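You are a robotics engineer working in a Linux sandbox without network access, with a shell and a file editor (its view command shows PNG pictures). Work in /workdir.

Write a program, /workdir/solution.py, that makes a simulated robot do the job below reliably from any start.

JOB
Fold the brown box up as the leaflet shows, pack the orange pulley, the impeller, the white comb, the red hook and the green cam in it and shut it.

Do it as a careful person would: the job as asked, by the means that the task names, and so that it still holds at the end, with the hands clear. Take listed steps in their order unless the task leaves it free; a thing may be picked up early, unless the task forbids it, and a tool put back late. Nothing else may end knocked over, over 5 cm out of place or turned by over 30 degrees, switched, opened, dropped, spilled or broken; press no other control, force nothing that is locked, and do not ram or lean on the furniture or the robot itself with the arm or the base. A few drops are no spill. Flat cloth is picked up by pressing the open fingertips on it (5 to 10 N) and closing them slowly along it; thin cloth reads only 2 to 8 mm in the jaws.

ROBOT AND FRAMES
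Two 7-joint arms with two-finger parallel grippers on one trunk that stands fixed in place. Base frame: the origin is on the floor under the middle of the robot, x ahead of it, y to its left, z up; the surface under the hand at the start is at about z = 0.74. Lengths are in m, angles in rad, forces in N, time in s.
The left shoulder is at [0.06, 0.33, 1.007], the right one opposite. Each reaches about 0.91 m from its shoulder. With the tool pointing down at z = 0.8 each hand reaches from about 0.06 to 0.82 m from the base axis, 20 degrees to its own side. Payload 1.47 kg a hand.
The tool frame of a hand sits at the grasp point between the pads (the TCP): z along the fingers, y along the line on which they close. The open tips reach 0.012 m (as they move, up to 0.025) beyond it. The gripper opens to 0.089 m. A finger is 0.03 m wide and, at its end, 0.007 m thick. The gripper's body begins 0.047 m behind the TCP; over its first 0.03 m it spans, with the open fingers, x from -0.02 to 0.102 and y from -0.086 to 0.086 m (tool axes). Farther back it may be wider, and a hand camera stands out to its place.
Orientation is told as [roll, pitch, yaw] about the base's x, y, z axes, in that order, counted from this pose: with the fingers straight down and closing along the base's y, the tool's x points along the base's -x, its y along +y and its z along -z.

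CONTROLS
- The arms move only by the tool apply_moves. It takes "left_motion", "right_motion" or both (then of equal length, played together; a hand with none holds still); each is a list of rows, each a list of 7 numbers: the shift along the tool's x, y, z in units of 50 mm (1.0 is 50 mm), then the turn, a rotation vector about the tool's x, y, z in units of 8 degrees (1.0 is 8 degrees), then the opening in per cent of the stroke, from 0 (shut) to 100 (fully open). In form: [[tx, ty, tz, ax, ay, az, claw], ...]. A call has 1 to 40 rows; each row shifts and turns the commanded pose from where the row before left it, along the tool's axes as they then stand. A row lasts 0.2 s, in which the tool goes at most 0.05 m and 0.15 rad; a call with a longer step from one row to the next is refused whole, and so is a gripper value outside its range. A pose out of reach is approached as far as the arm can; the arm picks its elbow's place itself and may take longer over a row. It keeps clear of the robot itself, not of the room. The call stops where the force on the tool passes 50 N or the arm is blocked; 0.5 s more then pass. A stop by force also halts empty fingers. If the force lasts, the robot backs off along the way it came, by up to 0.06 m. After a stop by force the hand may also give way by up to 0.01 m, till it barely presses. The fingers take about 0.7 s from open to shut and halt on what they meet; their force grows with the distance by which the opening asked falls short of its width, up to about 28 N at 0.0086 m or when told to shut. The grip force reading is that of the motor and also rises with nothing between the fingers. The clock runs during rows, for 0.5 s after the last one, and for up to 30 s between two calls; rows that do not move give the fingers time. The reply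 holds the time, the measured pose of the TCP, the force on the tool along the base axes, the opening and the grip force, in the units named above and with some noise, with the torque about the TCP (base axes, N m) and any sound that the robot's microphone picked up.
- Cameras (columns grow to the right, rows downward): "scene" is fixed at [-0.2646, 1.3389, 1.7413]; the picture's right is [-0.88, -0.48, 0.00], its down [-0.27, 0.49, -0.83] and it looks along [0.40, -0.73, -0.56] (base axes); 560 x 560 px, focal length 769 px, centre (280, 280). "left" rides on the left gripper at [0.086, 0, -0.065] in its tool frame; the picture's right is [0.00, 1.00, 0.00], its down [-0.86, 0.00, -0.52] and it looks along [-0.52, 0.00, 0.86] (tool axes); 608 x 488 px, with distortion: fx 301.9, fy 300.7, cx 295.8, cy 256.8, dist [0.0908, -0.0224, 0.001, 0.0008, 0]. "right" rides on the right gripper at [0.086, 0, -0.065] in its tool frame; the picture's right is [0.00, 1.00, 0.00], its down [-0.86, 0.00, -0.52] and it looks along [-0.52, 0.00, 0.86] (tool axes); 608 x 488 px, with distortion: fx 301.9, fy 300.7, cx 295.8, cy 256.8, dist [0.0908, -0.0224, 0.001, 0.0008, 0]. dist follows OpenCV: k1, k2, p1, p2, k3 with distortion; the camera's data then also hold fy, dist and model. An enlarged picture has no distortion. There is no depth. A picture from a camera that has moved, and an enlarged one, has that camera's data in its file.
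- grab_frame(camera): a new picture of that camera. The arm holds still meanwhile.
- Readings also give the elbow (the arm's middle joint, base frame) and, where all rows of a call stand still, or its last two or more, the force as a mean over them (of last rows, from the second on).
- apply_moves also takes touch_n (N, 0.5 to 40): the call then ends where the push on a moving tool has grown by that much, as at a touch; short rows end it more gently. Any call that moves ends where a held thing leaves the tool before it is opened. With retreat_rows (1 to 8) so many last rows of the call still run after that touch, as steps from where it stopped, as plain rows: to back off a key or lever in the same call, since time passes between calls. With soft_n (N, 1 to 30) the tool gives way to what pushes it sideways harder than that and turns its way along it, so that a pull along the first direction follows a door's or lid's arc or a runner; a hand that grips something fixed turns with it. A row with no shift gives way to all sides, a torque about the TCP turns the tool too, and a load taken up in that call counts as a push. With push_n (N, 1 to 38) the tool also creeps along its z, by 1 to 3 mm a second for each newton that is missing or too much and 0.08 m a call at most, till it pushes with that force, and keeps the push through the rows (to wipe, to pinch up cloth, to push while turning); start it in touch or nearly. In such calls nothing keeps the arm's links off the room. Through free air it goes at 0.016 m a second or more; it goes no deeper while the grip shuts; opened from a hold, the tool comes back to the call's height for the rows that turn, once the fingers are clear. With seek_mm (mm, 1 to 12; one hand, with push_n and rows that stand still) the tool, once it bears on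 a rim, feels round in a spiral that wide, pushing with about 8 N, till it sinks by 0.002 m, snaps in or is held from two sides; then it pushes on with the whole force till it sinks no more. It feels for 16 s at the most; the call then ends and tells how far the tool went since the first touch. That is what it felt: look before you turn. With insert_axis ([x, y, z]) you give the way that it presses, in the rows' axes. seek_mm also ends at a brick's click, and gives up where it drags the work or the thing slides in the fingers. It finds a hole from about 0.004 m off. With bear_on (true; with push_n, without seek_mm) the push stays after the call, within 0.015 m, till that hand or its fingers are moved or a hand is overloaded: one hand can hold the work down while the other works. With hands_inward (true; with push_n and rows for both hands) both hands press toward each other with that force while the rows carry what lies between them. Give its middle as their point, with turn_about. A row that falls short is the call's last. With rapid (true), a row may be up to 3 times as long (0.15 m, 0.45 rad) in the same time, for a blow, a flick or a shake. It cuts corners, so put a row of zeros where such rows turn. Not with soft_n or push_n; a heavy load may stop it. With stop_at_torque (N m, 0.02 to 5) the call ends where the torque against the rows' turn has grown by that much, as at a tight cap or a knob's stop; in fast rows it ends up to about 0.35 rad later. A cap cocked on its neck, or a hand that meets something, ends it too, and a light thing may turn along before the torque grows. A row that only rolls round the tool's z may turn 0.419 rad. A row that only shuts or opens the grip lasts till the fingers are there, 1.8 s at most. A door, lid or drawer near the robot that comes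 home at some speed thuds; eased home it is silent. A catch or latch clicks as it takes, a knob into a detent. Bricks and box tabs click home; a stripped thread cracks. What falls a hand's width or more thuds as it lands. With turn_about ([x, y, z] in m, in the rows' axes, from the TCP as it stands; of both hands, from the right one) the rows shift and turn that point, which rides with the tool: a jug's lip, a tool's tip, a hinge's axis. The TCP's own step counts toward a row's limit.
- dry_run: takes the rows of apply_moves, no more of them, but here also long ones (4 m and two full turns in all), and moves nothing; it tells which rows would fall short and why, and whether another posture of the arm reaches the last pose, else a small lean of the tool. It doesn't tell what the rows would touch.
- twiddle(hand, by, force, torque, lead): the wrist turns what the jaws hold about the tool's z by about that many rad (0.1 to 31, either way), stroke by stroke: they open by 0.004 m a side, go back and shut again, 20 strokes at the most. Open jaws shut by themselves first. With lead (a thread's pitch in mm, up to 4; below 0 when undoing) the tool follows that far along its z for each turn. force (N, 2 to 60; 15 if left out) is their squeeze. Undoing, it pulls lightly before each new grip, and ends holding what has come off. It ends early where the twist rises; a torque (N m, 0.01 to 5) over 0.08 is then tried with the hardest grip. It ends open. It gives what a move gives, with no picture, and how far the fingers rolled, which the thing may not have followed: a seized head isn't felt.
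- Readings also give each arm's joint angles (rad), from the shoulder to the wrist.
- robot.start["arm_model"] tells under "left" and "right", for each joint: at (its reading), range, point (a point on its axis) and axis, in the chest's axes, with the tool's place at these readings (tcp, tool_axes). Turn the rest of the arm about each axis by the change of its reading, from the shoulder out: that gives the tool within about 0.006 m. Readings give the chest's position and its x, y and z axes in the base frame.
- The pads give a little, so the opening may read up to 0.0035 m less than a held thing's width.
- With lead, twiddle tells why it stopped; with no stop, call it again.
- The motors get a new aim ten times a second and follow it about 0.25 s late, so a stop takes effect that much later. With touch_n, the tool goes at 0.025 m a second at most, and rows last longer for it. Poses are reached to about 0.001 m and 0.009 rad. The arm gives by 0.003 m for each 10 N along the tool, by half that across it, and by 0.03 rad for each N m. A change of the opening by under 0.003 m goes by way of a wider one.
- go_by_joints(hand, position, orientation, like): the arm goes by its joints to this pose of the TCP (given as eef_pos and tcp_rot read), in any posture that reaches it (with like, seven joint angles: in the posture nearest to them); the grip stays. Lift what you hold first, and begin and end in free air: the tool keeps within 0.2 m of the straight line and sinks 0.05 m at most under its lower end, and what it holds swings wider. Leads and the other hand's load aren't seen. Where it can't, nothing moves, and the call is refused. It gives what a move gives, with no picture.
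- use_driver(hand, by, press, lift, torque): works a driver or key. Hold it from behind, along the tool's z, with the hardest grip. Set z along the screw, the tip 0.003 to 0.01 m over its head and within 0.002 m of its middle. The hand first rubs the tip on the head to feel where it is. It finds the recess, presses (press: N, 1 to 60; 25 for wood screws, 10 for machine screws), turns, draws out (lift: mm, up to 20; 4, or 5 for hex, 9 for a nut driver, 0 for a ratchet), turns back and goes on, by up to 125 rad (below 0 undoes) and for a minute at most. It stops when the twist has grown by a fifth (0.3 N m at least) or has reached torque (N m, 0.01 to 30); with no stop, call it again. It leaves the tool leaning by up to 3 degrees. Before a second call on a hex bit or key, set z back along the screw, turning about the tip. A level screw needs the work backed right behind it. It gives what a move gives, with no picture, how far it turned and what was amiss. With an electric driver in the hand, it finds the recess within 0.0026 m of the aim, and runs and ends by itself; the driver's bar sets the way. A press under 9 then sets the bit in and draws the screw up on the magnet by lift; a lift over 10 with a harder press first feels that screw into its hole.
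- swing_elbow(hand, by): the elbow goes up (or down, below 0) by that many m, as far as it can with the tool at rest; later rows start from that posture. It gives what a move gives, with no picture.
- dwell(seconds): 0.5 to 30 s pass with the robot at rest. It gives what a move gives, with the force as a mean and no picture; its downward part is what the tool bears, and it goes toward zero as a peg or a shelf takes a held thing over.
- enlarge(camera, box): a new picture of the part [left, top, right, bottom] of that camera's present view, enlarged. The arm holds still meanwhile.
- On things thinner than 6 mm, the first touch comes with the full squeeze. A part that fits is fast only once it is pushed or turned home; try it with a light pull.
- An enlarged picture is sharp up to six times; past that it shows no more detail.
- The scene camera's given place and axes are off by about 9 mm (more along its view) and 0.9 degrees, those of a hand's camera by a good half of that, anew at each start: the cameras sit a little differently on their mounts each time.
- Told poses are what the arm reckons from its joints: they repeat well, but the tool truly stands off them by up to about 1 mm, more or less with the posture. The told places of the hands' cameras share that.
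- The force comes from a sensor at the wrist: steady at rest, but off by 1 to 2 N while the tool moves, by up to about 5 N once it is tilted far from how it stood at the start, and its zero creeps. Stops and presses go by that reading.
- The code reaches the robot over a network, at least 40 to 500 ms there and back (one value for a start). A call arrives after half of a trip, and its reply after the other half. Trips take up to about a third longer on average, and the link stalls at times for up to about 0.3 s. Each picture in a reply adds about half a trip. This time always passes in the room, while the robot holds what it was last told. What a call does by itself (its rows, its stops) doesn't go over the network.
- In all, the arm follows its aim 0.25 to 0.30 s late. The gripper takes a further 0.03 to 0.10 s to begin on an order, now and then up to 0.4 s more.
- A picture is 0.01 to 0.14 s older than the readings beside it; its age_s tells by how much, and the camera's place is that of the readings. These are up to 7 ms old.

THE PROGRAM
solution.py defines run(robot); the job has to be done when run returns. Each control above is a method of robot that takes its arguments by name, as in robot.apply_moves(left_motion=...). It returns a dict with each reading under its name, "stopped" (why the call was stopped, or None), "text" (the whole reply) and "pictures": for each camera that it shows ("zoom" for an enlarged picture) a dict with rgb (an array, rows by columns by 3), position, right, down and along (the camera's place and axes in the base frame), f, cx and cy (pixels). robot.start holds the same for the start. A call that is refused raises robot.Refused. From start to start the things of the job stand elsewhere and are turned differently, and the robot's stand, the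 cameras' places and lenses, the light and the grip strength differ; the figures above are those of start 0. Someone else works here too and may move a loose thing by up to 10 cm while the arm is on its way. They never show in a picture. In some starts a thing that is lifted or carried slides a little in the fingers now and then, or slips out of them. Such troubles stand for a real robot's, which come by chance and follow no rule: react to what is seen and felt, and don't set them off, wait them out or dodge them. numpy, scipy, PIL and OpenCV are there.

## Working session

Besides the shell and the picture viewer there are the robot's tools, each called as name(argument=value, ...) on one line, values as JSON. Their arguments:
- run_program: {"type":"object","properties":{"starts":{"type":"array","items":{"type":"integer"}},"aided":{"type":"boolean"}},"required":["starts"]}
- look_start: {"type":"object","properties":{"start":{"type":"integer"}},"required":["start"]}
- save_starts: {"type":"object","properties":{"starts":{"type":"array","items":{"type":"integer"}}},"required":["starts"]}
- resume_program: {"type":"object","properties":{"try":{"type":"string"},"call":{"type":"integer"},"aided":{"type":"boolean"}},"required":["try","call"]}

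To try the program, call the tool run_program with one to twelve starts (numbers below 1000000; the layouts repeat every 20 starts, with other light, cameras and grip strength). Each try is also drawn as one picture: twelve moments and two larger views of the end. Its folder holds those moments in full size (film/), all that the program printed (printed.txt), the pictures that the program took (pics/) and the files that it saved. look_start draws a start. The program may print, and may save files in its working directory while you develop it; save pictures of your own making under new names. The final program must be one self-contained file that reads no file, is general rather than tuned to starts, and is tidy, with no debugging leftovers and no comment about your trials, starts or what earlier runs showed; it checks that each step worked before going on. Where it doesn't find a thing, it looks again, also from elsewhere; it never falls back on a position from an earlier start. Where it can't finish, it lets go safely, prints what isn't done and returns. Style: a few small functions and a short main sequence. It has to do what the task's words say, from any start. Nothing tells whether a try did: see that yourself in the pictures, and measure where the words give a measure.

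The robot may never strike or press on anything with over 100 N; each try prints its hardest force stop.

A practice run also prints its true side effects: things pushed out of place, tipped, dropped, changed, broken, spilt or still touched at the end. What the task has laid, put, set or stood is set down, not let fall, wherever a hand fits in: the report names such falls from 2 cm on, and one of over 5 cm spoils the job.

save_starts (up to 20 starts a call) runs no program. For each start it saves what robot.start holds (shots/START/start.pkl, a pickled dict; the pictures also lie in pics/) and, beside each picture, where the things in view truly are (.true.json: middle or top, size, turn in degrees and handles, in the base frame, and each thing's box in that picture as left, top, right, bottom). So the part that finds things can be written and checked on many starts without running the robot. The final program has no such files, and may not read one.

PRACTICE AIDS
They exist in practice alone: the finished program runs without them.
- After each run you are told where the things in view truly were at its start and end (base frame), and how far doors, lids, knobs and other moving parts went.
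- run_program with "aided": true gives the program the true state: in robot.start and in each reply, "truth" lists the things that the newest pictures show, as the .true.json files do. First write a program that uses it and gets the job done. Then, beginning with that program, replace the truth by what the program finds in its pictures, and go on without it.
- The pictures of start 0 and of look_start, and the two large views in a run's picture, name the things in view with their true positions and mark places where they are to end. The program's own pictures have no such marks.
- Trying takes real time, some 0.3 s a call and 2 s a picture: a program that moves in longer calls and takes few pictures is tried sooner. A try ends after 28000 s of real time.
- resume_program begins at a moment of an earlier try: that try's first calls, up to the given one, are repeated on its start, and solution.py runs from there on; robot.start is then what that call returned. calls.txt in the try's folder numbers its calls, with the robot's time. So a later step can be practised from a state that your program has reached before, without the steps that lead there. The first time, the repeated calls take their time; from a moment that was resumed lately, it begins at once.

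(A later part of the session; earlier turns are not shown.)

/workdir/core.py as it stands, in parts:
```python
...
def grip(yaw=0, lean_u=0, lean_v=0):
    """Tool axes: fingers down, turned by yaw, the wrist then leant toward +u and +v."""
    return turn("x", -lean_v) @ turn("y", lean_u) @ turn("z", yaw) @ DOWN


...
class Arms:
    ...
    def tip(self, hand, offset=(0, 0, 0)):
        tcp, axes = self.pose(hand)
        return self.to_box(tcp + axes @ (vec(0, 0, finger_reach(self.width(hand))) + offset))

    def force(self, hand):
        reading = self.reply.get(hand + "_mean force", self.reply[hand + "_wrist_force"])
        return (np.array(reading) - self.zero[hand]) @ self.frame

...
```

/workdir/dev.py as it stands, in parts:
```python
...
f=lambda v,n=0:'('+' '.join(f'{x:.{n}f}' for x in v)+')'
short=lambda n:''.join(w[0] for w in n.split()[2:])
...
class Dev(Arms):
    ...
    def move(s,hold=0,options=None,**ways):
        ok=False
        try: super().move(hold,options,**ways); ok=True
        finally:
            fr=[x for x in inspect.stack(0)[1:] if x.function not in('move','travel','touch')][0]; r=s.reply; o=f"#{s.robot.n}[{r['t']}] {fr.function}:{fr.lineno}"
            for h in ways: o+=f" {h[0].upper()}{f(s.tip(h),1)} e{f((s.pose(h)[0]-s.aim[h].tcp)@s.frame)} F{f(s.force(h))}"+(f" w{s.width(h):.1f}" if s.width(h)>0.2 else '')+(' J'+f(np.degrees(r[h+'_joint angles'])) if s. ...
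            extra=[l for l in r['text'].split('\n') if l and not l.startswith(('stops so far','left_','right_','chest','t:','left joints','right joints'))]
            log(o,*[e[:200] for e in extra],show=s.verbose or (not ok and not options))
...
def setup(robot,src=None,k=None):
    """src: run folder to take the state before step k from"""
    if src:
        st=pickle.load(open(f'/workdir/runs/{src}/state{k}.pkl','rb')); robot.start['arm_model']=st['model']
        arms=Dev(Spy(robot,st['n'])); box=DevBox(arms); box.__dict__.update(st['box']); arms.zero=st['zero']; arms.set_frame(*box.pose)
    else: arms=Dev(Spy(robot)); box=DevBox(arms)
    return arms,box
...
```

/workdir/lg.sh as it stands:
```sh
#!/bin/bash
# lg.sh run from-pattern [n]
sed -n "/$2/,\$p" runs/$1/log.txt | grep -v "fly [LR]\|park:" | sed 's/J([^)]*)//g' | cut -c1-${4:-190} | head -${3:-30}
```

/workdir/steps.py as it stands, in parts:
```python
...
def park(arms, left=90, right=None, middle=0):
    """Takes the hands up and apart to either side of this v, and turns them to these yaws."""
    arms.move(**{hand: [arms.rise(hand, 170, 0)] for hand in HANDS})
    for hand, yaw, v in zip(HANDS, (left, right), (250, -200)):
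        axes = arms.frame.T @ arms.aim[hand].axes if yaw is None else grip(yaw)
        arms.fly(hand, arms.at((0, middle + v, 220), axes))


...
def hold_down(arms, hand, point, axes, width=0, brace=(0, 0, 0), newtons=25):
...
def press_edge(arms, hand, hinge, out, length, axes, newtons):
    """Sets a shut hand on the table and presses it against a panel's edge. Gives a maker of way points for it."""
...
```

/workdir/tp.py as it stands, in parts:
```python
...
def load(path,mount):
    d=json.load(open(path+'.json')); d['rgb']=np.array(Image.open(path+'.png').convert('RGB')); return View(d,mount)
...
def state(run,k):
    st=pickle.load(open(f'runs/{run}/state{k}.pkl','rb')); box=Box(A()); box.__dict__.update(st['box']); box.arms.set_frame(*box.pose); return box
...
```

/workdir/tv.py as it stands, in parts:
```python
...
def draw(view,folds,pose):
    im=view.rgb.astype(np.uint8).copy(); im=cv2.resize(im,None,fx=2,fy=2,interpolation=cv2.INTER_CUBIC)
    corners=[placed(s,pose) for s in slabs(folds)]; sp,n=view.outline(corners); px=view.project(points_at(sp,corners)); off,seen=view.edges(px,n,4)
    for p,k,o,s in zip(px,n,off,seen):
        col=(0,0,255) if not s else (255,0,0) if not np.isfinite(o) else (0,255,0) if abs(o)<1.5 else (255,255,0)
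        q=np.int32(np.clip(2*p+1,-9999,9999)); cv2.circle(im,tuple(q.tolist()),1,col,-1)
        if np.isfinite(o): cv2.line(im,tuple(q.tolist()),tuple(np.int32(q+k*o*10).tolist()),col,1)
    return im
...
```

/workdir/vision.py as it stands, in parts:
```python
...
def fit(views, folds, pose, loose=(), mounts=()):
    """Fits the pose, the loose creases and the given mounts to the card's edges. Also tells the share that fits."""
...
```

```bash
cd /workdir && ./lg.sh 066_start0 "STEP 5" 44; echo; ./lg.sh 066_start0 "STEP 1 " 30
```

```text
STEP 5 #113 t337 fold and lock the front wall
#117[347.6] hold_down:112 L(1.9 44.1 14.7) e(2 -1 1) F(-0 0 -0) w49.7 
#118[349.9] hold_down:115 L(0.1 45.3 5.2) e(4 -1 11) F(-3 -2 23) w52.2 
#119[351.1] bear:170 L(-0.2 45.2 5.1) e(6 0 12) F(-1 0 24) w52.8 
#120[354.0] press_edge:134 R(-1.1 -213.5 6.5) e(-1 -0 0) F(-0 -0 -0) 
#121[357.0] press_edge:136 R(0.1 -206.7 -0.0) e(2 -8 -1) F(2 -12 2) 
#123[370.0] raise_front:207 R(-0.7 -90.8 98.7) e(-0 1 1) F(-0 -0 -0) 
#124[372.6] raise_front:208 R(-0.8 -211.1 85.6) e(-1 0 1) F(0 -0 0) 
#125[376.5] roll_front:218 R(-0.2 -186.4 59.3) e(-0 1 2) F(0 -0 0) w49.7 
#126[381.0] roll_front:220 R(-0.8 -89.9 78.5) e(-1 -1 -1) F(-0 0 0) w49.7 
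#127[383.4] roll_front:224 R(-0.4 -76.4 65.7) e(-0 -1 -1) F(-0 0 0) w50.8 
#128[384.9] roll_front:224 R(-0.4 -71.6 53.5) e(-0 -0 -1) F(-0 0 0) w43.7 
#129[386.3] roll_front:224 R(-0.2 -72.3 45.0) e(-0 -0 -1) F(-0 0 0) w36.4 
#130[387.8] roll_front:224 R(-1.1 -73.4 39.2) e(-1 -1 -1) F(-0 0 0) w31.5 
#131[389.2] roll_front:224 R(-0.3 -73.3 33.1) e(-0 -1 -0) F(-0 0 0) w27.3 
#132[391.3] roll_front:224 R(-0.4 -70.2 23.3) e(-0 -1 -1) F(0 0 -0) w29.0 
#133[393.5] roll_front:224 R(-0.0 -66.7 12.3) e(-0 -1 -1) F(-0 0 -0) w36.0 
#134[394.8] roll_front:224 R(-0.5 -70.6 10.9) e(-0 -0 -1) F(-0 0 -0) w25.9 
#135[396.0] roll_front:224 R(-0.2 -73.9 12.0) e(-0 0 -1) F(0 1 -0) w17.8 
#136[397.3] roll_front:224 R(-0.2 -78.6 12.2) e(-0 -1 -1) F(0 0 -0) w10.9 
#137[398.9] roll_front:227 R(-0.4 -78.4 11.9) e(-0 -1 -1) F(-0 0 -0) 
#138[400.8] roll_front:228 R(0.0 -78.9 74.4) e(-0 -1 -1) F(-0 0 -0) w30.1 
#139[404.1] fold_front:241 R(0.0 -74.4 50.0) e(0 -1 -1) F(-0 1 -0) 
#140[405.3] fold_front:242 R(-0.5 -74.7 79.1) e(-1 -1 -1) F(-0 0 0) 
#141[409.7] fold_front:241 R(-42.2 -73.8 52.5) e(3 0 3) F(3 -0 6) 
#142[410.9] fold_front:242 R(-45.6 -74.8 78.8) e(-1 -1 -1) F(-0 0 -0) 
#143[416.6] fold_front:241 R(44.6 -74.4 49.1) e(-0 -1 0) F(-0 0 -0) 
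#144[417.7] fold_front:242 R(43.9 -75.0 78.2) e(-1 -1 -2) F(-0 0 -0) 
#145[419.9] let_up:122 L(-0.0 46.7 94.0) e(-0 1 -1) F(0 0 -0) w57.7 
#149[431.3] look:30 L(-0.4 52.9 209.0) e(-0 -1 0) F(1 0 0) 
   FIT #150 0.99 [459.3 176.2   1.5] front6 rim-69 inner71 side-85 ear--86 side+84 ear+-84 | true (-1 -0 1) 2 0 iw-2 lbe85 lfe84 ls84 rbe86 rfe81 rs83 wt6
CHECK FAILED 5 fold and lock the front wall #150 (-1 -0 1) 2 0 iw-2 lbe85 lfe84 ls84 rbe86 rfe81 rs83 wt6
#154[444.8] hold_down:112 L(1.5 45.3 13.9) e(1 0 -0) F(0 -0 0) w49.7 
#155[447.0] hold_down:115 L(-0.1 45.0 4.9) e(4 -1 10) F(-2 -1 21) w52.2 
#156[448.3] bear:170 L(-0.4 45.0 4.7) e(5 -1 12) F(-1 -1 25) w52.8 
#157[451.3] press_edge:134 R(-0.5 -213.6 5.8) e(-1 -0 -0) F(0 0 -0) 
#158[454.4] press_edge:136 R(0.8 -206.5 0.3) e(3 -8 -1) F(1 -11 4) 
#160[466.5] raise_front:207 R(-1.5 -91.0 97.8) e(-1 0 0) F(0 -1 1) 
#161[469.2] raise_front:208 R(-0.4 -210.8 84.8) e(-0 1 -0) F(-0 0 0) 
#162[473.0] roll_front:218 R(-1.2 -186.0 57.7) e(-1 1 0) F(-1 -0 0) w49.3 
#163[477.5] roll_front:220 R(0.6 -89.0 79.6) e(1 -0 0) F(0 -1 0) w49.3 
#164[479.4] roll_front:224 R(1.3 -76.5 68.1) e(1 -1 1) F(1 -2 3) w50.8 
#165[481.3] roll_front:224 R(0.9 -71.0 56.5) e(1 1 2) F(1 0 6) w45.8 
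#166[483.1] roll_front:224 R(1.1 -68.8 52.1) e(1 3 6) F(1 2 9) w37.4 

STEP 1 #13 t23 fold up the near side
#17[40.2] hold_down:112 L(55.5 121.9 13.8) e(1 -0 -0) F(-0 0 0) 
#18[42.1] hold_down:115 L(54.9 122.1 3.4) e(1 -1 4) F(-1 0 7) 
#19[44.8] hold_down:112 R(1.6 -164.6 14.7) e(2 0 1) F(0 0 0) 
#20[46.8] hold_down:115 R(-0.2 -165.0 3.3) e(2 0 6) F(-1 1 8) 
#21[50.0] drag_blank:93 L(40.4 121.5 4.1) e(0 0 0) F(-0 -0 2)  R(24.2 -171.9 4.5) e(0 0 0) F(0 -0 0)  stopped in row 12 (left hand): the force on the tool passed its limit at 50 N (the readi
SNAG #21 a move was cut short ['fold_side:165', 'square_blank:107', 'bring:75', 'drag_blank:93']
#22[52.7] let_go:23 L(39.6 121.3 73.2) e(-1 -0 -0) F(-0 -0 -0) w9.1 
#23[55.4] let_go:23 R(23.0 -171.2 73.7) e(-1 0 -0) F(-0 -1 -0) w9.1 
#27[63.3] look:30 L(-0.7 54.0 209.0) e(-1 -0 0) F(-0 -0 -0) 
   FIT #28 0.08 [452.9 114.7  32.9] side--16 ear---10 ear-+95 | true (1 -16 1) 9 0 
   FIT #28 0.26 [464.7 119.8   9.6] side-8 ear--0 ear-+-374 | true (1 -16 1) 9 0 
   FIT #28 0.12 [434.8 131.3  22.9] side-98 ear---10 ear-+31 | true (1 -16 1) 9 0 
   FIT #28 0.16 [465.2 121.1  20. ] side--14 ear--0 ear-+-15 | true (1 -16 1) 9 0 
   FIT #28 1.00 [453.9 164.    8.5] side--2 ear---2 ear-+2 | true (-1 0 1) 9 0 
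CHECK FAILED 1 fold up the near side #28 (-1 0 1) 9 0 
#32[75.8] hold_down:112 L(54.5 122.0 14.6) e(-0 -0 1) F(-1 -0 -0) 
#33[77.9] hold_down:115 L(55.4 122.2 3.4) e(2 0 4) F(0 -0 7) 
#34[80.5] hold_down:112 R(-0.7 -165.1 13.9) e(-1 -0 -0) F(-0 -0 -0) 
#35[82.6] hold_down:115 R(-0.2 -165.1 3.4) e(2 1 5) F(-1 -1 7) 
#36[84.3] drag_blank:93 L(54.2 121.4 3.3) e(1 -1 4) F(-4 -0 11)  R(2.3 -166.0 3.4) e(4 -0 5) F(2 -2 6) 
#37[85.7] drag_blank:94 L(53.1 122.0 15.1) e(-0 -0 -0) F(0 0 0)  R(-2.5 -165.8 14.8) e(-1 0 1) F(0 0 -1) 
#41[93.4] look:30 L(1.1 54.4 208.2) e(1 -0 -1) F(1 0 -0) 
   FIT #42 1.00 [457.4 175.8   1.4]  | true (-0 0 2) 2 0 
#46[105.7] hold_down:112 L(45.0 0.0 14.0) e(-0 -0 0) F(1 0 0) 
#47[108.0] hold_down:115 L(45.2 -0.4 3.4) e(6 -1 11) F(-0 0 22) 
#48[109.2] bear:170 L(45.2 -0.3 3.4) e(9 -1 13) F(3 0 24) 
#49[112.9] press_edge:134 R(-160.3 3.0 7.3) e(1 -1 0) F(0 -0 -0) 
#50[116.2] press_edge:136 R(-154.8 3.6 1.3) e(-11 2 -0) F(-12 1 3) 
#52[131.5] fold_panel:151 R(-66.8 3.8 26.7) e(-4 3 4) F(-7 -1 8) 
```

```bash
cd /workdir && for r in 0 6 9 19; do echo == $r; ./lg.sh 066_start$r "STEP 12" 60 220| grep "FIT\|CHECK"; done; grep -h "drag_blank:93" runs/066*/log.txt runs/062*/log.txt | cut -c1-200
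```

```text
== 0
   FIT #401 0.65 [453.9  59.4   0.2] back146 lid95 ear-+84 ear++86 flap90 | true (-1 3 1) 0 0 bw88 fw90 iw97 lbe90 l94 lf86 rbe90 rfe90 wt82
   FIT #401 0.23 [451.4  67.6   0.2] back50 lid5 ear-+90 ear++95 flap65 | true (-1 3 1) 0 0 bw88 fw90 iw97 lbe90 l94 lf86 rbe90 rfe90 wt82
   FIT #401 0.65 [453.9  59.4   0.2] back146 lid95 ear-+84 ear++86 flap90 | true (-1 3 1) 0 0 bw88 fw90 iw97 lbe90 l94 lf86 rbe90 rfe90 wt82
   FIT #401 0.23 [451.4  67.6   0.2] back50 lid5 ear-+90 ear++95 flap65 | true (-1 3 1) 0 0 bw88 fw90 iw97 lbe90 l94 lf86 rbe90 rfe90 wt82
   FIT #401 0.65 [453.9  59.4   0.2] back146 lid95 ear-+84 ear++86 flap90 | true (-1 3 1) 0 0 bw88 fw90 iw97 lbe90 l94 lf86 rbe90 rfe90 wt82
   FIT #401 0.25 [484.1 -28.6   0.3] back28 lid18 ear-+90 ear++96 flap-12 | true (-1 3 1) 0 0 bw88 fw90 iw97 lbe90 l94 lf86 rbe90 rfe90 wt82
   FIT #403 0.70 [453.   57.9  -0. ] back92 lid90 ear-+84 ear++84 flap90 | true (-1 3 1) 0 0 fw90 iw97 lfe90 l94 lf86 rfe90 wt82
   FIT #403 0.64 [453.2  57.9  -0. ] back-120 lid-77 ear-+39 ear++88 flap65 | true (-1 3 1) 0 0 fw90 iw97 lfe90 l94 lf86 rfe90 wt82
   FIT #403 0.70 [453.   57.9  -0. ] back92 lid90 ear-+84 ear++84 flap90 | true (-1 3 1) 0 0 fw90 iw97 lfe90 l94 lf86 rfe90 wt82
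   FIT #403 0.33 [452.6  55.9   0.8] back45 lid-0 ear-+40 ear++76 flap65 | true (-1 3 1) 0 0 fw90 iw97 lfe90 l94 lf86 rfe90 wt82
   FIT #403 0.70 [453.   57.9  -0. ] back92 lid90 ear-+84 ear++84 flap90 | true (-1 3 1) 0 0 fw90 iw97 lfe90 l94 lf86 rfe90 wt82
   FIT #403 0.46 [451.2 -39.1   0.2] back103 lid-95 ear-+85 ear++95 flap47 | true (-1 3 1) 0 0 fw90 iw97 lfe90 l94 lf86 rfe90 wt82
   FIT #405 0.82 [453.8  58.8   0.2] back90 lid90 ear-+86 ear++90 flap90 | true (0 0 1) 0 0 fw90 iw97 lfe90 l94 lf86 rfe90 wt82
== 6
   FIT #359 0.67 [407.1  55.1  -0.3] back-409 lid90 ear-+67 ear++165 flap90 | true (1 3 1) 0 0 bw90 fw90 iw96 lbe90 lfe90 l92 lf88 rbe90 wt83
   FIT #359 0.44 [407.3  56.2  -0.3] back50 lid-0 ear-+87 ear++90 flap60 | true (1 3 1) 0 0 bw90 fw90 iw96 lbe90 lfe90 l92 lf88 rbe90 wt83
   FIT #359 0.68 [407.1  54.5   0. ] back121 lid90 ear-+59 ear++139 flap90 | true (1 3 1) 0 0 bw90 fw90 iw96 lbe90 lfe90 l92 lf88 rbe90 wt83
   FIT #359 0.43 [407.2  56.2  -0.2] back50 lid0 ear-+88 ear++84 flap60 | true (1 3 1) 0 0 bw90 fw90 iw96 lbe90 lfe90 l92 lf88 rbe90 wt83
   FIT #359 0.68 [407.1  54.5   0. ] back121 lid90 ear-+59 ear++139 flap90 | true (1 3 1) 0 0 bw90 fw90 iw96 lbe90 lfe90 l92 lf88 rbe90 wt83
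   FIT #359 0.03 [451.4 -70.4  19.9] back30 lid-0 ear-+-15 ear++90 flap25 | true (1 3 1) 0 0 bw90 fw90 iw96 lbe90 lfe90 l92 lf88 rbe90 wt83
   FIT #361 0.76 [404.8  49.    2. ] back-280 lid95 ear-+175 ear++92 flap90 | true (0 1 1) 0 0 fw90 iw96 lfe90 llw95 l92 lf88 rfe90 rlw94 wt83
CHECK FAILED 12 shut the lid #361 (0 1 1) 0 0 fw90 iw96 lfe90 llw95 l92 lf88 rfe90 rlw94 wt83
   FIT #378 0.75 [406.   50.9   1.3] back126 lid90 ear-+85 ear++84 flap90 | true (-0 -1 1) 0 0 bw90 fw90 iw96 lbe90 l93 lf88 rbe90 rfe90 wt83
== 9
   FIT #365 0.64 [409.2  62.7  -0.3] back91 lid90 ear-+83 ear++42 flap90 | true (1 8 1) 0 0 bw88 fw90 iw97 lbe90 l94 lf86 rbe90 rfe90 wt83
   FIT #365 0.39 [408.6  69.5  -1.7] back50 lid0 ear-+29 ear++50 flap55 | true (1 8 1) 0 0 bw88 fw90 iw97 lbe90 l94 lf86 rbe90 rfe90 wt83
   FIT #365 0.64 [409.2  62.7  -0.3] back91 lid90 ear-+83 ear++43 flap90 | true (1 8 1) 0 0 bw88 fw90 iw97 lbe90 l94 lf86 rbe90 rfe90 wt83
   FIT #365 0.25 [411.3  66.3   0.3] back50 lid0 ear-+131 ear++-5 flap55 | true (1 8 1) 0 0 bw88 fw90 iw97 lbe90 l94 lf86 rbe90 rfe90 wt83
   FIT #365 0.64 [409.2  62.7  -0.3] back91 lid90 ear-+83 ear++43 flap90 | true (1 8 1) 0 0 bw88 fw90 iw97 lbe90 l94 lf86 rbe90 rfe90 wt83
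   FIT #365 0.39 [391.5 -76.3  -0.5] back8 lid30 ear-+89 ear++90 flap-13 | true (1 8 1) 0 0 bw88 fw90 iw97 lbe90 l94 lf86 rbe90 rfe90 wt83
   FIT #367 0.84 [407.9  63.5  -0.4] back160 lid82 ear-+85 ear++141 flap90 | true (0 -1 1) 0 0 fw90 iw97 lfe90 l94 lf86 rfe90 wt83
CHECK FAILED 12 shut the lid #367 (0 -1 1) 0 0 fw90 iw97 lfe90 l94 lf86 rfe90 wt83
   FIT #384 0.71 [409.4  66.7  -0.5] back152 lid89 ear-+84 ear++84 flap90 | true (-0 -2 1) 0 0 bw88 fw90 iw96 lbe90 lfe90 l94 lf86 rbe90 wt83
== 19
   FIT #369 0.75 [407.9 109.1   0.7] back96 lid90 ear-+87 ear++93 flap90 | true (0 -2 1) 0 0 bw90 fw90 iw97 lbe90 lfe90 l93 lf88 rbe90 wt83
#21[50.0] drag_blank:93 L(40.4 121.5 4.1) e(0 0 0) F(-0 -0 2) J(5 18 -6 132 31 35 -27) R(24.2 -171.9 4.5) e(0 0 0) F(0 -0 0) J(34 23 4 126 27 23 13) stopped in row 12 (left hand): the force on the too
SNAG #21 a move was cut short ['fold_side:165', 'square_blank:107', 'bring:75', 'drag_blank:93']
#36[84.3] drag_blank:93 L(54.2 121.4 3.3) e(1 -1 4) F(-4 -0 11) J(-7 19 5 131 24 34 -24) R(2.3 -166.0 3.4) e(4 -0 5) F(2 -2 6) J(33 23 6 126 24 22 18)
#21[46.4] drag_blank:93 L(52.8 124.6 3.3) e(-1 2 4) F(-4 1 10) J(-3 20 1 128 25 36 -28) R(2.3 -165.0 3.5) e(4 0 6) F(3 -1 8) J(39 22 2 129 28 20 21)
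#35[70.5] drag_blank:93 L(54.8 121.5 3.3) e(2 -1 4) F(-1 0 7) J(-9 19 7 131 24 34 -23) R(3.6 -166.7 3.4) e(5 -1 5) F(4 -1 7) J(32 24 7 126 24 21 17)
#21[49.1] drag_blank:93 L(53.0 121.6 3.4) e(-0 -1 4) F(-4 -2 10) J(-4 26 2 118 23 39 -24) R(1.2 -167.3 3.1) e(3 -2 5) F(1 -4 8) J(37 28 -1 118 26 27 17)
#21[46.7] drag_blank:93 L(56.3 123.7 3.5) e(3 2 4) F(2 1 6) J(-7 12 6 142 28 30 -28) R(3.4 -165.1 3.8) e(5 1 5) F(4 -2 9) J(38 19 6 134 29 17 17)
#35[74.1] drag_blank:93 L(55.6 122.3 3.4) e(2 0 4) F(0 1 8) J(-7 11 6 142 29 30 -28) R(2.3 -166.8 3.5) e(4 -1 5) F(2 -2 9) J(30 19 13 135 23 17 21)
#21[51.3] drag_blank:93 L(55.5 120.1 3.4) e(2 -2 5) F(2 -3 9) J(-2 9 0 145 34 29 -26) R(-0.1 -167.5 3.1) e(1 -1 3) F(-4 -5 12) J(48 21 -7 128 31 27 10)
#35[74.9] drag_blank:93 L(55.9 120.5 3.4) e(2 -1 4) F(2 -3 7) J(-6 11 5 142 30 30 -28) R(1.8 -166.9 3.5) e(3 -1 5) F(2 -4 9) J(37 19 6 134 28 19 17)
#21[45.4] drag_blank:93 L(53.7 122.0 3.5) e(0 -0 4) F(-1 -4 10) J(3 11 -4 142 32 31 -28) R(-0.1 -165.5 3.7) e(1 1 4) F(-1 -4 10) J(50 20 -6 132 36 22 10)
#35[70.8] drag_blank:93 L(54.3 120.4 3.6) e(1 -2 4) F(-1 -3 7) J(-5 11 4 142 30 30 -28) R(0.6 -167.3 3.6) e(2 -1 5) F(1 -4 8) J(39 19 4 134 29 19 16)
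```

```bash
cd /workdir && for r in 0 6 9 19; do echo == $r; ./lg.sh 066_start$r "STEP 11" 100 200| grep -v "look:\|FIT" | sed '/STEP 12/,$d' | grep "PARTS\|touch\|pick:3[0-9][0-9]\|set_down\|drag" | cut -c1-130 | grep "PARTS\|stopped\|drag"; done
```

```text
== 0
   PARTS #279 hookm3(-1 -1 -3) combm4(-1 -0 0) camm4(-0 1 -24) impellerm2(1 -2 0)
#287[788.5] set_down:398 R(-52.3 -16.1 3.6) e(0 0 0) F(-0 -0 0) w49.7  stopped in row 6 (right hand): the force on the tool change
   PARTS #294 hookm1(-0 0 1) camm2(-0 1 -12)
   PARTS #300 combm1(-0 -0 0) pulleym4(1 -0 -33) camm2(-1 1 -21)
#308[833.5] set_down:398 R(-40.3 34.5 5.7) e(0 0 0) F(-0 -0 0) w22.0  stopped in row 6 (right hand): the force on the tool changed
   PARTS #315 hookm0(0 -0 0) combm1(0 -1 0) camm2(-0 1 -10)
   PARTS #321 pulleym1(-1 -0 20) camm0(-0 -0 -5)
#329[870.5] set_down:398 R(48.1 -21.0 3.4) e(0 0 0) F(0 -0 1) w42.0  stopped in row 6 (right hand): the force on the tool changed 
   PARTS #336 hookm1(-0 -0 1) combm1(0 0 0) pulleym2(1 -1 -45) camm2(-1 1 -9)
   PARTS #342 camm1(2 -1 14)
#350[915.8] set_down:398 R(35.8 31.8 4.8) e(0 0 0) F(0 -0 0) w31.5  stopped in row 6 (right hand): the force on the tool changed b
   PARTS #357 hookm1(-0 0 0) combm1(1 0 0) pulleym2(1 -1 44) camm2(1 -0 0)
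   PARTS #363 combm4(5 -2 11) pulleym3(3 6 -16) impellerm0(-2 0 -4)
#371[955.1] set_down:398 R(-3.9 -18.2 3.6) e(0 0 0) F(-0 -0 1) w47.9  stopped in row 6 (right hand): the force on the tool changed
   PARTS #378 hookm1(-0 0 0) combm1(1 0 0) pulleym1(1 -1 -1) camm2(1 -0 3) impellerm2(2 0 -21)
   PARTS #383 hookm1(0 0 0) combm1(0 0 0) pulleym1(1 -1 -1) camm2(1 0 -2) impellerm1(2 0 23)
== 6
   PARTS #238 hookm3(-0 0 -1)
#246[622.5] set_down:398 R(-52.5 -16.5 4.4) e(0 0 0) F(-0 -0 1) w49.7  stopped in row 6 (right hand): the force on the tool change
   PARTS #253 hookm2(-2 -1 1)
   PARTS #259 combm1(-1 1 0) camm1(-1 1 -2)
#267[652.8] set_down:398 R(-39.4 35.8 5.2) e(0 0 0) F(-0 -0 1) w22.0  stopped in row 6 (right hand): the force on the tool changed
   PARTS #274 hookm1(-1 -2 -1) combm1(-1 -2 0)
   PARTS #280 pulleym1(-1 1 13)
#288[683.9] set_down:398 R(47.7 -21.8 5.1) e(0 0 0) F(-1 -0 2) w40.9  stopped in row 6 (right hand): the force on the tool changed
   PARTS #295 hookm0(-1 -2 -1) combm1(-1 -2 0) pulleym2(-0 -2 -44)
   PARTS #301 camm0(-2 0 -2)
#309[715.8] set_down:398 R(35.3 32.4 4.4) e(0 0 0) F(-0 -1 1) w31.5  stopped in row 6 (right hand): the force on the tool changed 
   PARTS #316 hookm2(-1 -2 -1) combm1(-1 -1 0) pulleym2(-1 -3 1) camm2(-0 -2 -9)
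   PARTS #322 impellerm0(-2 1 -4)
#330[746.0] set_down:398 R(-3.3 -18.4 6.7) e(0 0 0) F(-0 -0 1) w44.8  stopped in row 6 (right hand): the force on the tool changed
   PARTS #337 hookm1(-2 -3 0) combm1(-1 -1 0) pulleym2(-0 -2 -44) camm2(-1 -0 7) impellerm0(-1 -1 -20)
   PARTS #342 hookm1(-2 -2 -1) combm2(-2 -1 0) pulleym2(-1 -2 1) camm2(-1 -1 4) impellerm0(-1 -0 -21)
== 9
   PARTS #242 hookm3(0 2 -3) pulleym3(0 0 12)
#250[630.9] set_down:398 R(-52.1 -16.9 4.2) e(0 0 0) F(0 0 0) w49.6  stopped in row 6 (right hand): the force on the tool changed 
   PARTS #257 hookm0(-2 2 -4) camm1(1 3 -9)
   PARTS #263 combm4(1 2 0) pulleym3(1 1 12) impellerm2(-2 1 42)
#271[662.2] set_down:398 R(-40.0 34.6 5.1) e(0 0 0) F(0 -0 1) w22.0  stopped in row 6 (right hand): the force on the tool changed 
   PARTS #278 hookm2(0 2 -1) combm3(2 2 0) camm0(1 3 -13)
   PARTS #284 pulleym1(0 1 -6) impellerm0(-2 2 -44)
   PARTS #299 hookm1(-1 1 -1) combm1(0 2 0) pulleym3(2 0 2) camm1(1 3 -13)
   PARTS #305 camm2(2 2 11)
#313[726.9] set_down:398 L(35.8 30.7 10.8) e(0 0 0) F(-0 -0 -0) w31.6  stopped in row 6 (left hand): the force on the tool changed
   PARTS #320 hookm1(-2 1 -1) combm1(1 2 0) pulleym3(2 0 1) camm2(2 2 -4)
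   PARTS #326 impellerm0(-2 1 -1)
#334[762.2] set_down:398 R(-5.1 -16.6 3.8) e(0 0 0) F(0 -0 0) w48.0  stopped in row 6 (right hand): the force on the tool changed 
   PARTS #341 hookm1(-2 0 -1) combm2(0 2 0) pulleym3(1 0 -44) camm2(2 3 -9) impellerm1(1 1 -22)
   PARTS #346 hookm0(-1 0 -1) combm1(0 2 0) pulleym3(2 1 -44) camm2(2 2 -4) impellerm1(1 1 21)
== 19
   PARTS #238 hookm3(1 -1 -1) combm6(1 -0 1) pulleym1(1 -2 31) camm3(1 -0 -4)
#246[652.0] set_down:398 R(-51.6 -17.5 4.0) e(0 0 0) F(1 -0 1) w49.6  stopped in row 6 (right hand): the force on the tool changed
   PARTS #253 hookm2(-1 -2 -1) combm8(-1 0 0)
#257[673.2] drag_tray:100 R(-0.6 -77.9 28.7) e(-1 0 -1) F(1 -0 -0) w9.5 
#258[675.5] drag_tray:102 R(-1.0 -78.7 99.8) e(-1 -1 -0) F(1 -0 -0) w39.6 
   PARTS #269 combm3(1 -0 0) camm2(2 -2 9)
#277[707.7] set_down:398 R(-40.4 36.0 4.8) e(0 0 0) F(1 -0 1) w21.9  stopped in row 6 (right hand): the force on the tool changed 
   PARTS #284 hookm1(-2 -1 -1) combm1(-0 -1 0)
   PARTS #290 pulleym0(2 -0 -33) camm2(2 2 -20)
#298[741.8] set_down:398 R(46.9 -21.1 3.9) e(0 0 0) F(1 -0 0) w41.7  stopped in row 6 (right hand): the force on the tool changed 
   PARTS #305 hookm1(-2 -2 0) combm1(-0 -1 0)
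   PARTS #311 camm0(2 -3 14) impellerm3(-1 0 44)
   PARTS #326 hookm2(-2 -1 1) combm1(-0 -1 0) pulleym2(-0 -1 -22) camm1(-1 -1 2)
   PARTS #332 impellerm2(-1 -0 -43)
#335[800.4] pick:379 R(182.5 -248.2 4.3) e(0 0 0) F(1 0 1) w65.3  stopped in row 5 (right hand): the force on the tool changed by 
#340[810.1] set_down:398 R(-3.5 -18.8 6.7) e(0 0 0) F(1 -0 0) w44.4  stopped in row 6 (right hand): the force on the tool changed 
   PARTS #347 hookm1(-2 -1 -1) combm0(-0 -2 0) pulleym2(-0 -2 -22) camm1(-1 -1 3) impellerm1(-1 -1 -18)
   PARTS #352 hookm1(-2 -1 -1) combm1(-0 -1 0) pulleym2(-0 -1 -22) camm1(-1 -1 3) impellerm1(-1 -0 17)
```

```bash
cd /workdir && ls runs/066_start6/pics | tail -8; cat tp.py; cat tv.py; cat mont.py
```

```text
391_left.json
391_left.png
409_left.json
409_left.png
411_left.json
411_left.png
429_left.json
429_left.png
import json,pickle,sys
from PIL import Image
from steps import *
def load(path,mount):
    d=json.load(open(path+'.json')); d['rgb']=np.array(Image.open(path+'.png').convert('RGB')); return View(d,mount)
class A(Arms):
    def __init__(s): s.origin,s.frame=vec(0,0,740),np.eye(3)
def state(run,k):
    st=pickle.load(open(f'runs/{run}/state{k}.pkl','rb')); box=Box(A()); box.__dict__.update(st['box']); box.arms.set_frame(*box.pose); return box
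if __name__=='__main__':
    import time
    box=state('057_start10',13); v=load('runs/059_start10/pics/356_left',box.mounts['left']); box.track(v)
    t=time.time(); print(box.contents(v),time.time()-t); box.parts={}; print(box.note_parts(v),{k:p.round(0) for k,p in box.parts.items()},time.time()-t)
    c=hues(v,box.table_map()&bare(v,box.corners()))
    for n,p in PARTS.items():
        u,vv,_=box.arms.to_box(PLAN[footprint(v,c,p,3)]).T; i=(abs(u)<85)&(abs(vv)<80); print(n,i.sum(),u[i].min(),u[i].max(),vv[i].min(),vv[i].max())
import pickle,sys,time
from vision import *
np.set_printoptions(precision=2,suppress=True,linewidth=200)
def draw(view,folds,pose):
    im=view.rgb.astype(np.uint8).copy(); im=cv2.resize(im,None,fx=2,fy=2,interpolation=cv2.INTER_CUBIC)
    corners=[placed(s,pose) for s in slabs(folds)]; sp,n=view.outline(corners); px=view.project(points_at(sp,corners)); off,seen=view.edges(px,n,4)
    for p,k,o,s in zip(px,n,off,seen):
        col=(0,0,255) if not s else (255,0,0) if not np.isfinite(o) else (0,255,0) if abs(o)<1.5 else (255,255,0)
        q=np.int32(np.clip(2*p+1,-9999,9999)); cv2.circle(im,tuple(q.tolist()),1,col,-1)
        if np.isfinite(o): cv2.line(im,tuple(q.tolist()),tuple(np.int32(q+k*o*10).tolist()),col,1)
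    return im
if __name__=='__main__':
  for k in (0,9,19,27):
    S=pickle.load(open(f'runs/054_start{k}/shots.pkl','rb')); M={h:np.zeros(6) for h in HANDS}
    vs=[View(p,M[h]) for h,p,t in S]; use=[vs[i] for i in (0,2,3,4)]
    b=[t for t in S[0][2] if t['name']=='brown box'][0]
    t=time.time(); p=search([vs[0],vs[3]],{},vec(440,120,0),(160,160,45)); t1=time.time()
    p1,_,q=fit(use,{},p,mounts=list(M.values()))
    print(k,b['centre'],b['yaw'],p,p1,round(q,2),M,round(t1-t,1),round(time.time()-t1,1))
    for v in vs: r=fit([v],{},p1); print('    ',r[0]-p1,round(r[2],2))
    if k==19: cv2.imwrite('pics/a.png',np.vstack([np.hstack([draw(v,{},p1) for v in use[i:i+2]]) for i in (0,2)])[:,:,::-1])
import sys,glob
from PIL import Image, ImageDraw
import os
# usage: mont.py out cols size files...
out,cols,size=sys.argv[1],int(sys.argv[2]),int(sys.argv[3]); fs=sys.argv[4:]
ims=[Image.open(f).convert('RGB') for f in fs]
ims=[im.resize((size,int(size*im.height/im.width)),Image.LANCZOS) for im in ims]
h=max(i.height for i in ims); rows=-(-len(ims)//cols)
W=Image.new('RGB',(cols*size,rows*h))
for i,im in enumerate(ims):
    ImageDraw.Draw(im).text((3,3),os.path.basename(fs[i]),fill=(255,255,0)); W.paste(im,((i%cols)*size,(i//cols)*h))
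W.save(out)
```

```bash
cd /workdir && cat > solution.py <<'EOF'
import sys; sys.path.insert(0,'/workdir')
from dev import *
def run(robot):
    arms,box=setup(robot,'066_start16',5); arms.joints=False
    def ang():
        arms.robot.grab_frame(camera='right'); T=dict(arms.robot.truth); return ' '.join(short(n)+'%.1f'%T[n]['now'] for n in ('brown box front wall','brown box wall top','brown box inner wall') if n in T)
    park(arms, 270, 90)
    hold_down(arms, "left", 45 * V, grip(270, 0, 10), 50)
    print('call',arms.robot.n)
    at = press_edge(arms, "right", -81.5 * V, -V, 110, grip(90), 11)
    t=arms.tip('right',(-15,0,0)); print(f(t,1),'r%.1f'%np.hypot(t[1]+81.5,t[2]),f(arms.force('right'),1),ang())
    arc = [(5,109.8,11),(11, 109.5, 11), (22, 107.5, 9), (33, 106, 7), (45, 105, 6), (57, 104, 5), (68, 103.5, 4), (81, 103, 4), (90, 102, 4)]
    way = [at(np.sqrt(radius ** 2 - z ** 2), z, 4, load) for z, radius, load in arc]
    for w in way:
        arms.move(right=[w]); t=arms.tip('right',(-15,0,0)); print(f(t,1),'r%.1f'%np.hypot(t[1]+81.5,t[2]),f(arms.force('right'),1),ang())
EOF
```

```text
(no output)
```

resume_program(try="066_start16", call=98, aided=true)

```text
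start 16: the program ran to its end; ended at 330 s after 27 calls; force stops 0; side effects: order box is still touched; picture: runs/067_start16/film.png
truly, at the start (base frame, m): brown box middle [0.469, 0.123, 0.741], turned 17.0 degrees; orange pulley middle [0.507, -0.147, 0.748], turned -121.0 degrees; brown box inside top [0.468, 0.124, 0.743], turned 17.0 degrees; impeller middle [0.589, -0.108, 0.748], turned -148.0 degrees; white comb middle [0.763, -0.142, 0.748], turned -146.0 degrees; red hook middle [0.693, -0.047, 0.748], turned 158.0 degrees; green cam middle [0.727, 0.042, 0.748], turned 86.0 degrees; yellow plug middle [0.584, -0.274, 0.745], turned -90.0 degrees; red plug middle [0.584, -0.341, 0.745], turned -90.0 degrees; yellow plug middle [0.584, -0.226, 0.745], turned -90.0 degrees; red plug middle [0.584, -0.389, 0.745], turned -90.0 degrees; yellow lead middle [0.474, -0.25, 0.743]; red lead middle [0.475, -0.365, 0.743]; brown box back wall middle [0.437, 0.226, 0.741], turned to -0.0 degrees (shut 90.0, open 0.0); brown box left back ear middle [0.329, 0.192, 0.741], turned to 0.0 degrees (shut 90.0, open 0.0); brown box lid middle [0.406, 0.324, 0.741], turned to -0.0 degrees (shut 90.0, open 0.0)
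truly, at the end (base frame, m): brown box middle [0.502, 0.176, 0.741], turned 0.0 degrees; orange pulley middle [0.507, -0.147, 0.748], turned -121.0 degrees; brown box inside top [0.502, 0.178, 0.743], turned 0.0 degrees; red hook middle [0.693, -0.047, 0.748], turned 158.0 degrees; green cam middle [0.727, 0.042, 0.748], turned 86.0 degrees; brown box back wall middle [0.502, 0.285, 0.741], turned to 0.2 degrees (shut 90.0, open 0.0); brown box left back ear middle [0.441, 0.256, 0.772], turned to 86.4 degrees (shut 90.0, open 0.0); brown box right back ear middle [0.562, 0.257, 0.771], turned to 86.0 degrees (shut 90.0, open 0.0); brown box inner wall middle [0.502, 0.011, 0.759], turned to -1.0 degrees (shut 90.0, open 0.0); brown box left side middle [0.412, 0.176, 0.768], turned to 82.3 degrees (shut 90.0, open 0.0); brown box right side middle [0.591, 0.177, 0.768], turned to 84.3 degrees (shut 90.0, open 0.0); brown box wall top middle [0.502, 0.039, 0.751], turned to 9.6 degrees (shut 90.0, open 0.0); brown box front wall middle [0.502, 0.068, 0.746], turned to 8.7 degrees (shut 90.0, open 0.0); brown box right front ear middle [0.562, 0.096, 0.771], turned to 84.4 degrees (shut 90.0, open 0.0); brown box left front ear middle [0.441, 0.096, 0.772], turned to 85.9 degrees (shut 90.0, open 0.0); brown box lid middle [0.501, 0.388, 0.742], turned to -0.2 degrees (shut 90.0, open 0.0)
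truly, parts that move: brown box back wall turns from 90 (shut) to 0 (open) degrees: -0 at the start, -1.3 to 0.2 on the way, 0.2 at the end; brown box left back ear turns from 90 (shut) to 0 (open) degrees: 0 at the start, -24.8 to 154.4 on the way, 86.4 at the end; brown box lid turns from 90 (shut) to 0 (open) degrees: -0 at the start, -0.2 to 0.1 on the way, -0.2 at the end; brown box left front ear turns from 90 (shut) to 0 (open) degrees: -0 at the start, -24.8 to 153.1 on the way, 85.9 at the end; brown box left lid wing turns from 90 (shut) to 0 (open) degrees: 0 at the start, 0 to 0.1 on the way, 0.1 at the end; brown box inner wall turns from 90 (shut) to 0 (open) degrees: -0 at the start, -1 to 14.3 on the way, -1 at the end; brown box left side turns from 90 (shut) to 0 (open) degrees: -0 at the start, -0 to 145.3 on the way, 82.3 at the end; brown box right back ear turns from 90 (shut) to 0 (open) degrees: 0 at the start, -25.5 to 153 on the way, 86 at the end
call 104
(-0.7 -191.0 -0.1) r109.5 (1.0 -8.7 0.3) fw0.0 wt-0.1 iw0.1
(-0.9 -190.5 4.4) r109.0 (0.4 -9.7 -0.4) fw1.9 wt0.7 iw0.5
(-1.1 -189.4 11.1) r108.5 (0.6 -9.4 0.0) fw3.3 wt3.0 iw2.6
(-0.9 -186.9 22.3) r107.7 (-1.3 -10.0 0.9) fw4.3 wt8.0 iw7.5
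(-0.6 -182.6 34.3) r106.7 (-0.1 -8.9 1.6) fw7.4 wt11.6 iw10.9
(-0.5 -176.4 46.5) r105.7 (-1.0 -7.6 1.7) fw11.6 wt14.9 iw14.0
(-0.3 -167.6 58.5) r104.1 (-1.5 -5.6 1.6) fw15.2 wt22.8 iw14.3
(-0.3 -158.2 69.4) r103.5 (-1.1 -3.7 1.0) fw21.7 wt25.6 iw13.8
(-0.1 -143.5 82.4) r103.1 (0.3 -2.6 0.5) fw31.3 wt29.4 iw12.6
(-0.3 -126.1 92.3) r102.5 (-0.2 -0.1 0.0) fw8.7 wt9.6 iw-1.0
```

```bash
cd /workdir && cat runs/065_start4/printed.txt
```

```text
(-0.5 -191.3 9.9) r110.2 (1.9 -10.8 0.6) fw2.8 wt2.4 iw2.1 lfe86.7 rfe84.8
(-0.8 -189.0 20.9) r109.5 (0.2 -11.4 1.5) fw3.7 wt7.7 iw7.3 lfe86.6 rfe84.8
(-0.6 -185.0 32.1) r108.4 (-1.5 -10.7 1.9) fw5.3 wt12.6 iw12.0 lfe86.6 rfe84.8
(-0.3 -177.9 45.1) r106.4 (-0.5 -9.0 2.9) fw8.1 wt19.5 iw14.5 lfe86.6 rfe84.8
(-0.5 -169.0 56.9) r104.3 (-0.3 -6.1 2.0) fw12.5 wt27.2 iw14.5 lfe86.6 rfe84.8
(-0.1 -159.4 68.1) r103.5 (0.2 -4.2 0.2) fw18.6 wt31.1 iw13.8 lfe86.6 rfe84.8
(-0.4 -144.7 81.3) r103.0 (-0.5 -3.9 1.7) fw28.3 wt34.5 iw12.5 lfe86.6 rfe84.8
(-0.1 -128.3 90.8) r102.1 (-0.1 -2.9 0.4) fw38.5 wt36.9 iw11.2 lfe86.6 rfe84.8
(0.2 -110.8 97.2) r101.5 (0.7 -2.4 0.6) fw50.0 wt36.3 iw10.4 lfe86.6 rfe84.8
(-0.2 -92.2 99.7) r100.3 (0.3 -2.2 1.3) fw61.4 wt36.0 iw10.2 lfe86.6 rfe84.9
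(-0.2 -77.7 98.8) r98.9 (0.7 -1.6 1.8) fw71.1 wt35.2 iw9.7 lfe86.6 rfe86.4
fw38.2 wt18.3 iw1.2 lfe86.6 rfe84.8
fw89.6 wt78.2 iw100.9 lfe89.6 rfe89.6
fw89.5 wt81.1 iw98.0 lfe89.6 rfe89.6 2
```

```bash
cd /workdir && cat > t6.py <<'EOF'
from tp import *
from tv import draw
ims=[]
for run,pic in (('066_start6','391'),('066_start6','409'),('066_start6','411'),('066_start6','429')):
    box=state(run,12); v=load(f'runs/{run}/pics/{pic}_left',box.mounts['left'])
    folds={**box.folds,"back":90,"lid":92,("ear", -1, 1): 90, ("ear", 1, 1): 90, "flap": 88}
    p,fo,sh=fit([v],folds,box.pose); print(p,sh,box.pose,{k:round(a) for k,a in fo.items()})
    ims.append(draw(v,folds,p))
cv2.imwrite('pics/a.png',cv2.resize(np.vstack([np.hstack(ims[:2]),np.hstack(ims[2:])]),None,fx=.7,fy=.7,interpolation=cv2.INTER_AREA)[:,:,::-1])
EOF
python3 t6.py
```

```text
[403.89  47.3    0.26] 0.7236842105263158 [403.96  47.3    0.21] {('side', -1): 89, ('ear', -1, -1): 90, ('ear', -1, 1): 90, ('side', 1): 90, ('ear', 1, -1): 90, ('ear', 1, 1): 90, 'front': 90, 'rim': 35, 'inner': 100, 'base': 0, 'back': 90, ('wing', -1): 97, ('wing', 1): 96, 'flap': 88, 'lid': 92}
[405.81  50.74   1.82] 0.6571428571428571 [403.96  47.3    0.21] {('side', -1): 89, ('ear', -1, -1): 90, ('ear', -1, 1): 90, ('side', 1): 90, ('ear', 1, -1): 90, ('ear', 1, 1): 90, 'front': 90, 'rim': 35, 'inner': 100, 'base': 0, 'back': 90, ('wing', -1): 97, ('wing', 1): 96, 'flap': 88, 'lid': 92}
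[405.98  50.38   1.71] 0.762589928057554 [403.96  47.3    0.21] {('side', -1): 89, ('ear', -1, -1): 90, ('ear', -1, 1): 90, ('side', 1): 90, ('ear', 1, -1): 90, ('ear', 1, 1): 90, 'front': 90, 'rim': 35, 'inner': 100, 'base': 0, 'back': 90, ('wing', -1): 97, ('wing', 1): 96, 'flap': 88, 'lid': 92}
[406.17  50.37   1.23] 0.738562091503268 [403.96  47.3    0.21] {('side', -1): 89, ('ear', -1, -1): 90, ('ear', -1, 1): 90, ('side', 1): 90, ('ear', 1, -1): 90, ('ear', 1, 1): 90, 'front': 90, 'rim': 35, 'inner': 100, 'base': 0, 'back': 90, ('wing', -1): 97, ('wing', 1): 96, 'flap': 88, 'lid': 92}
```

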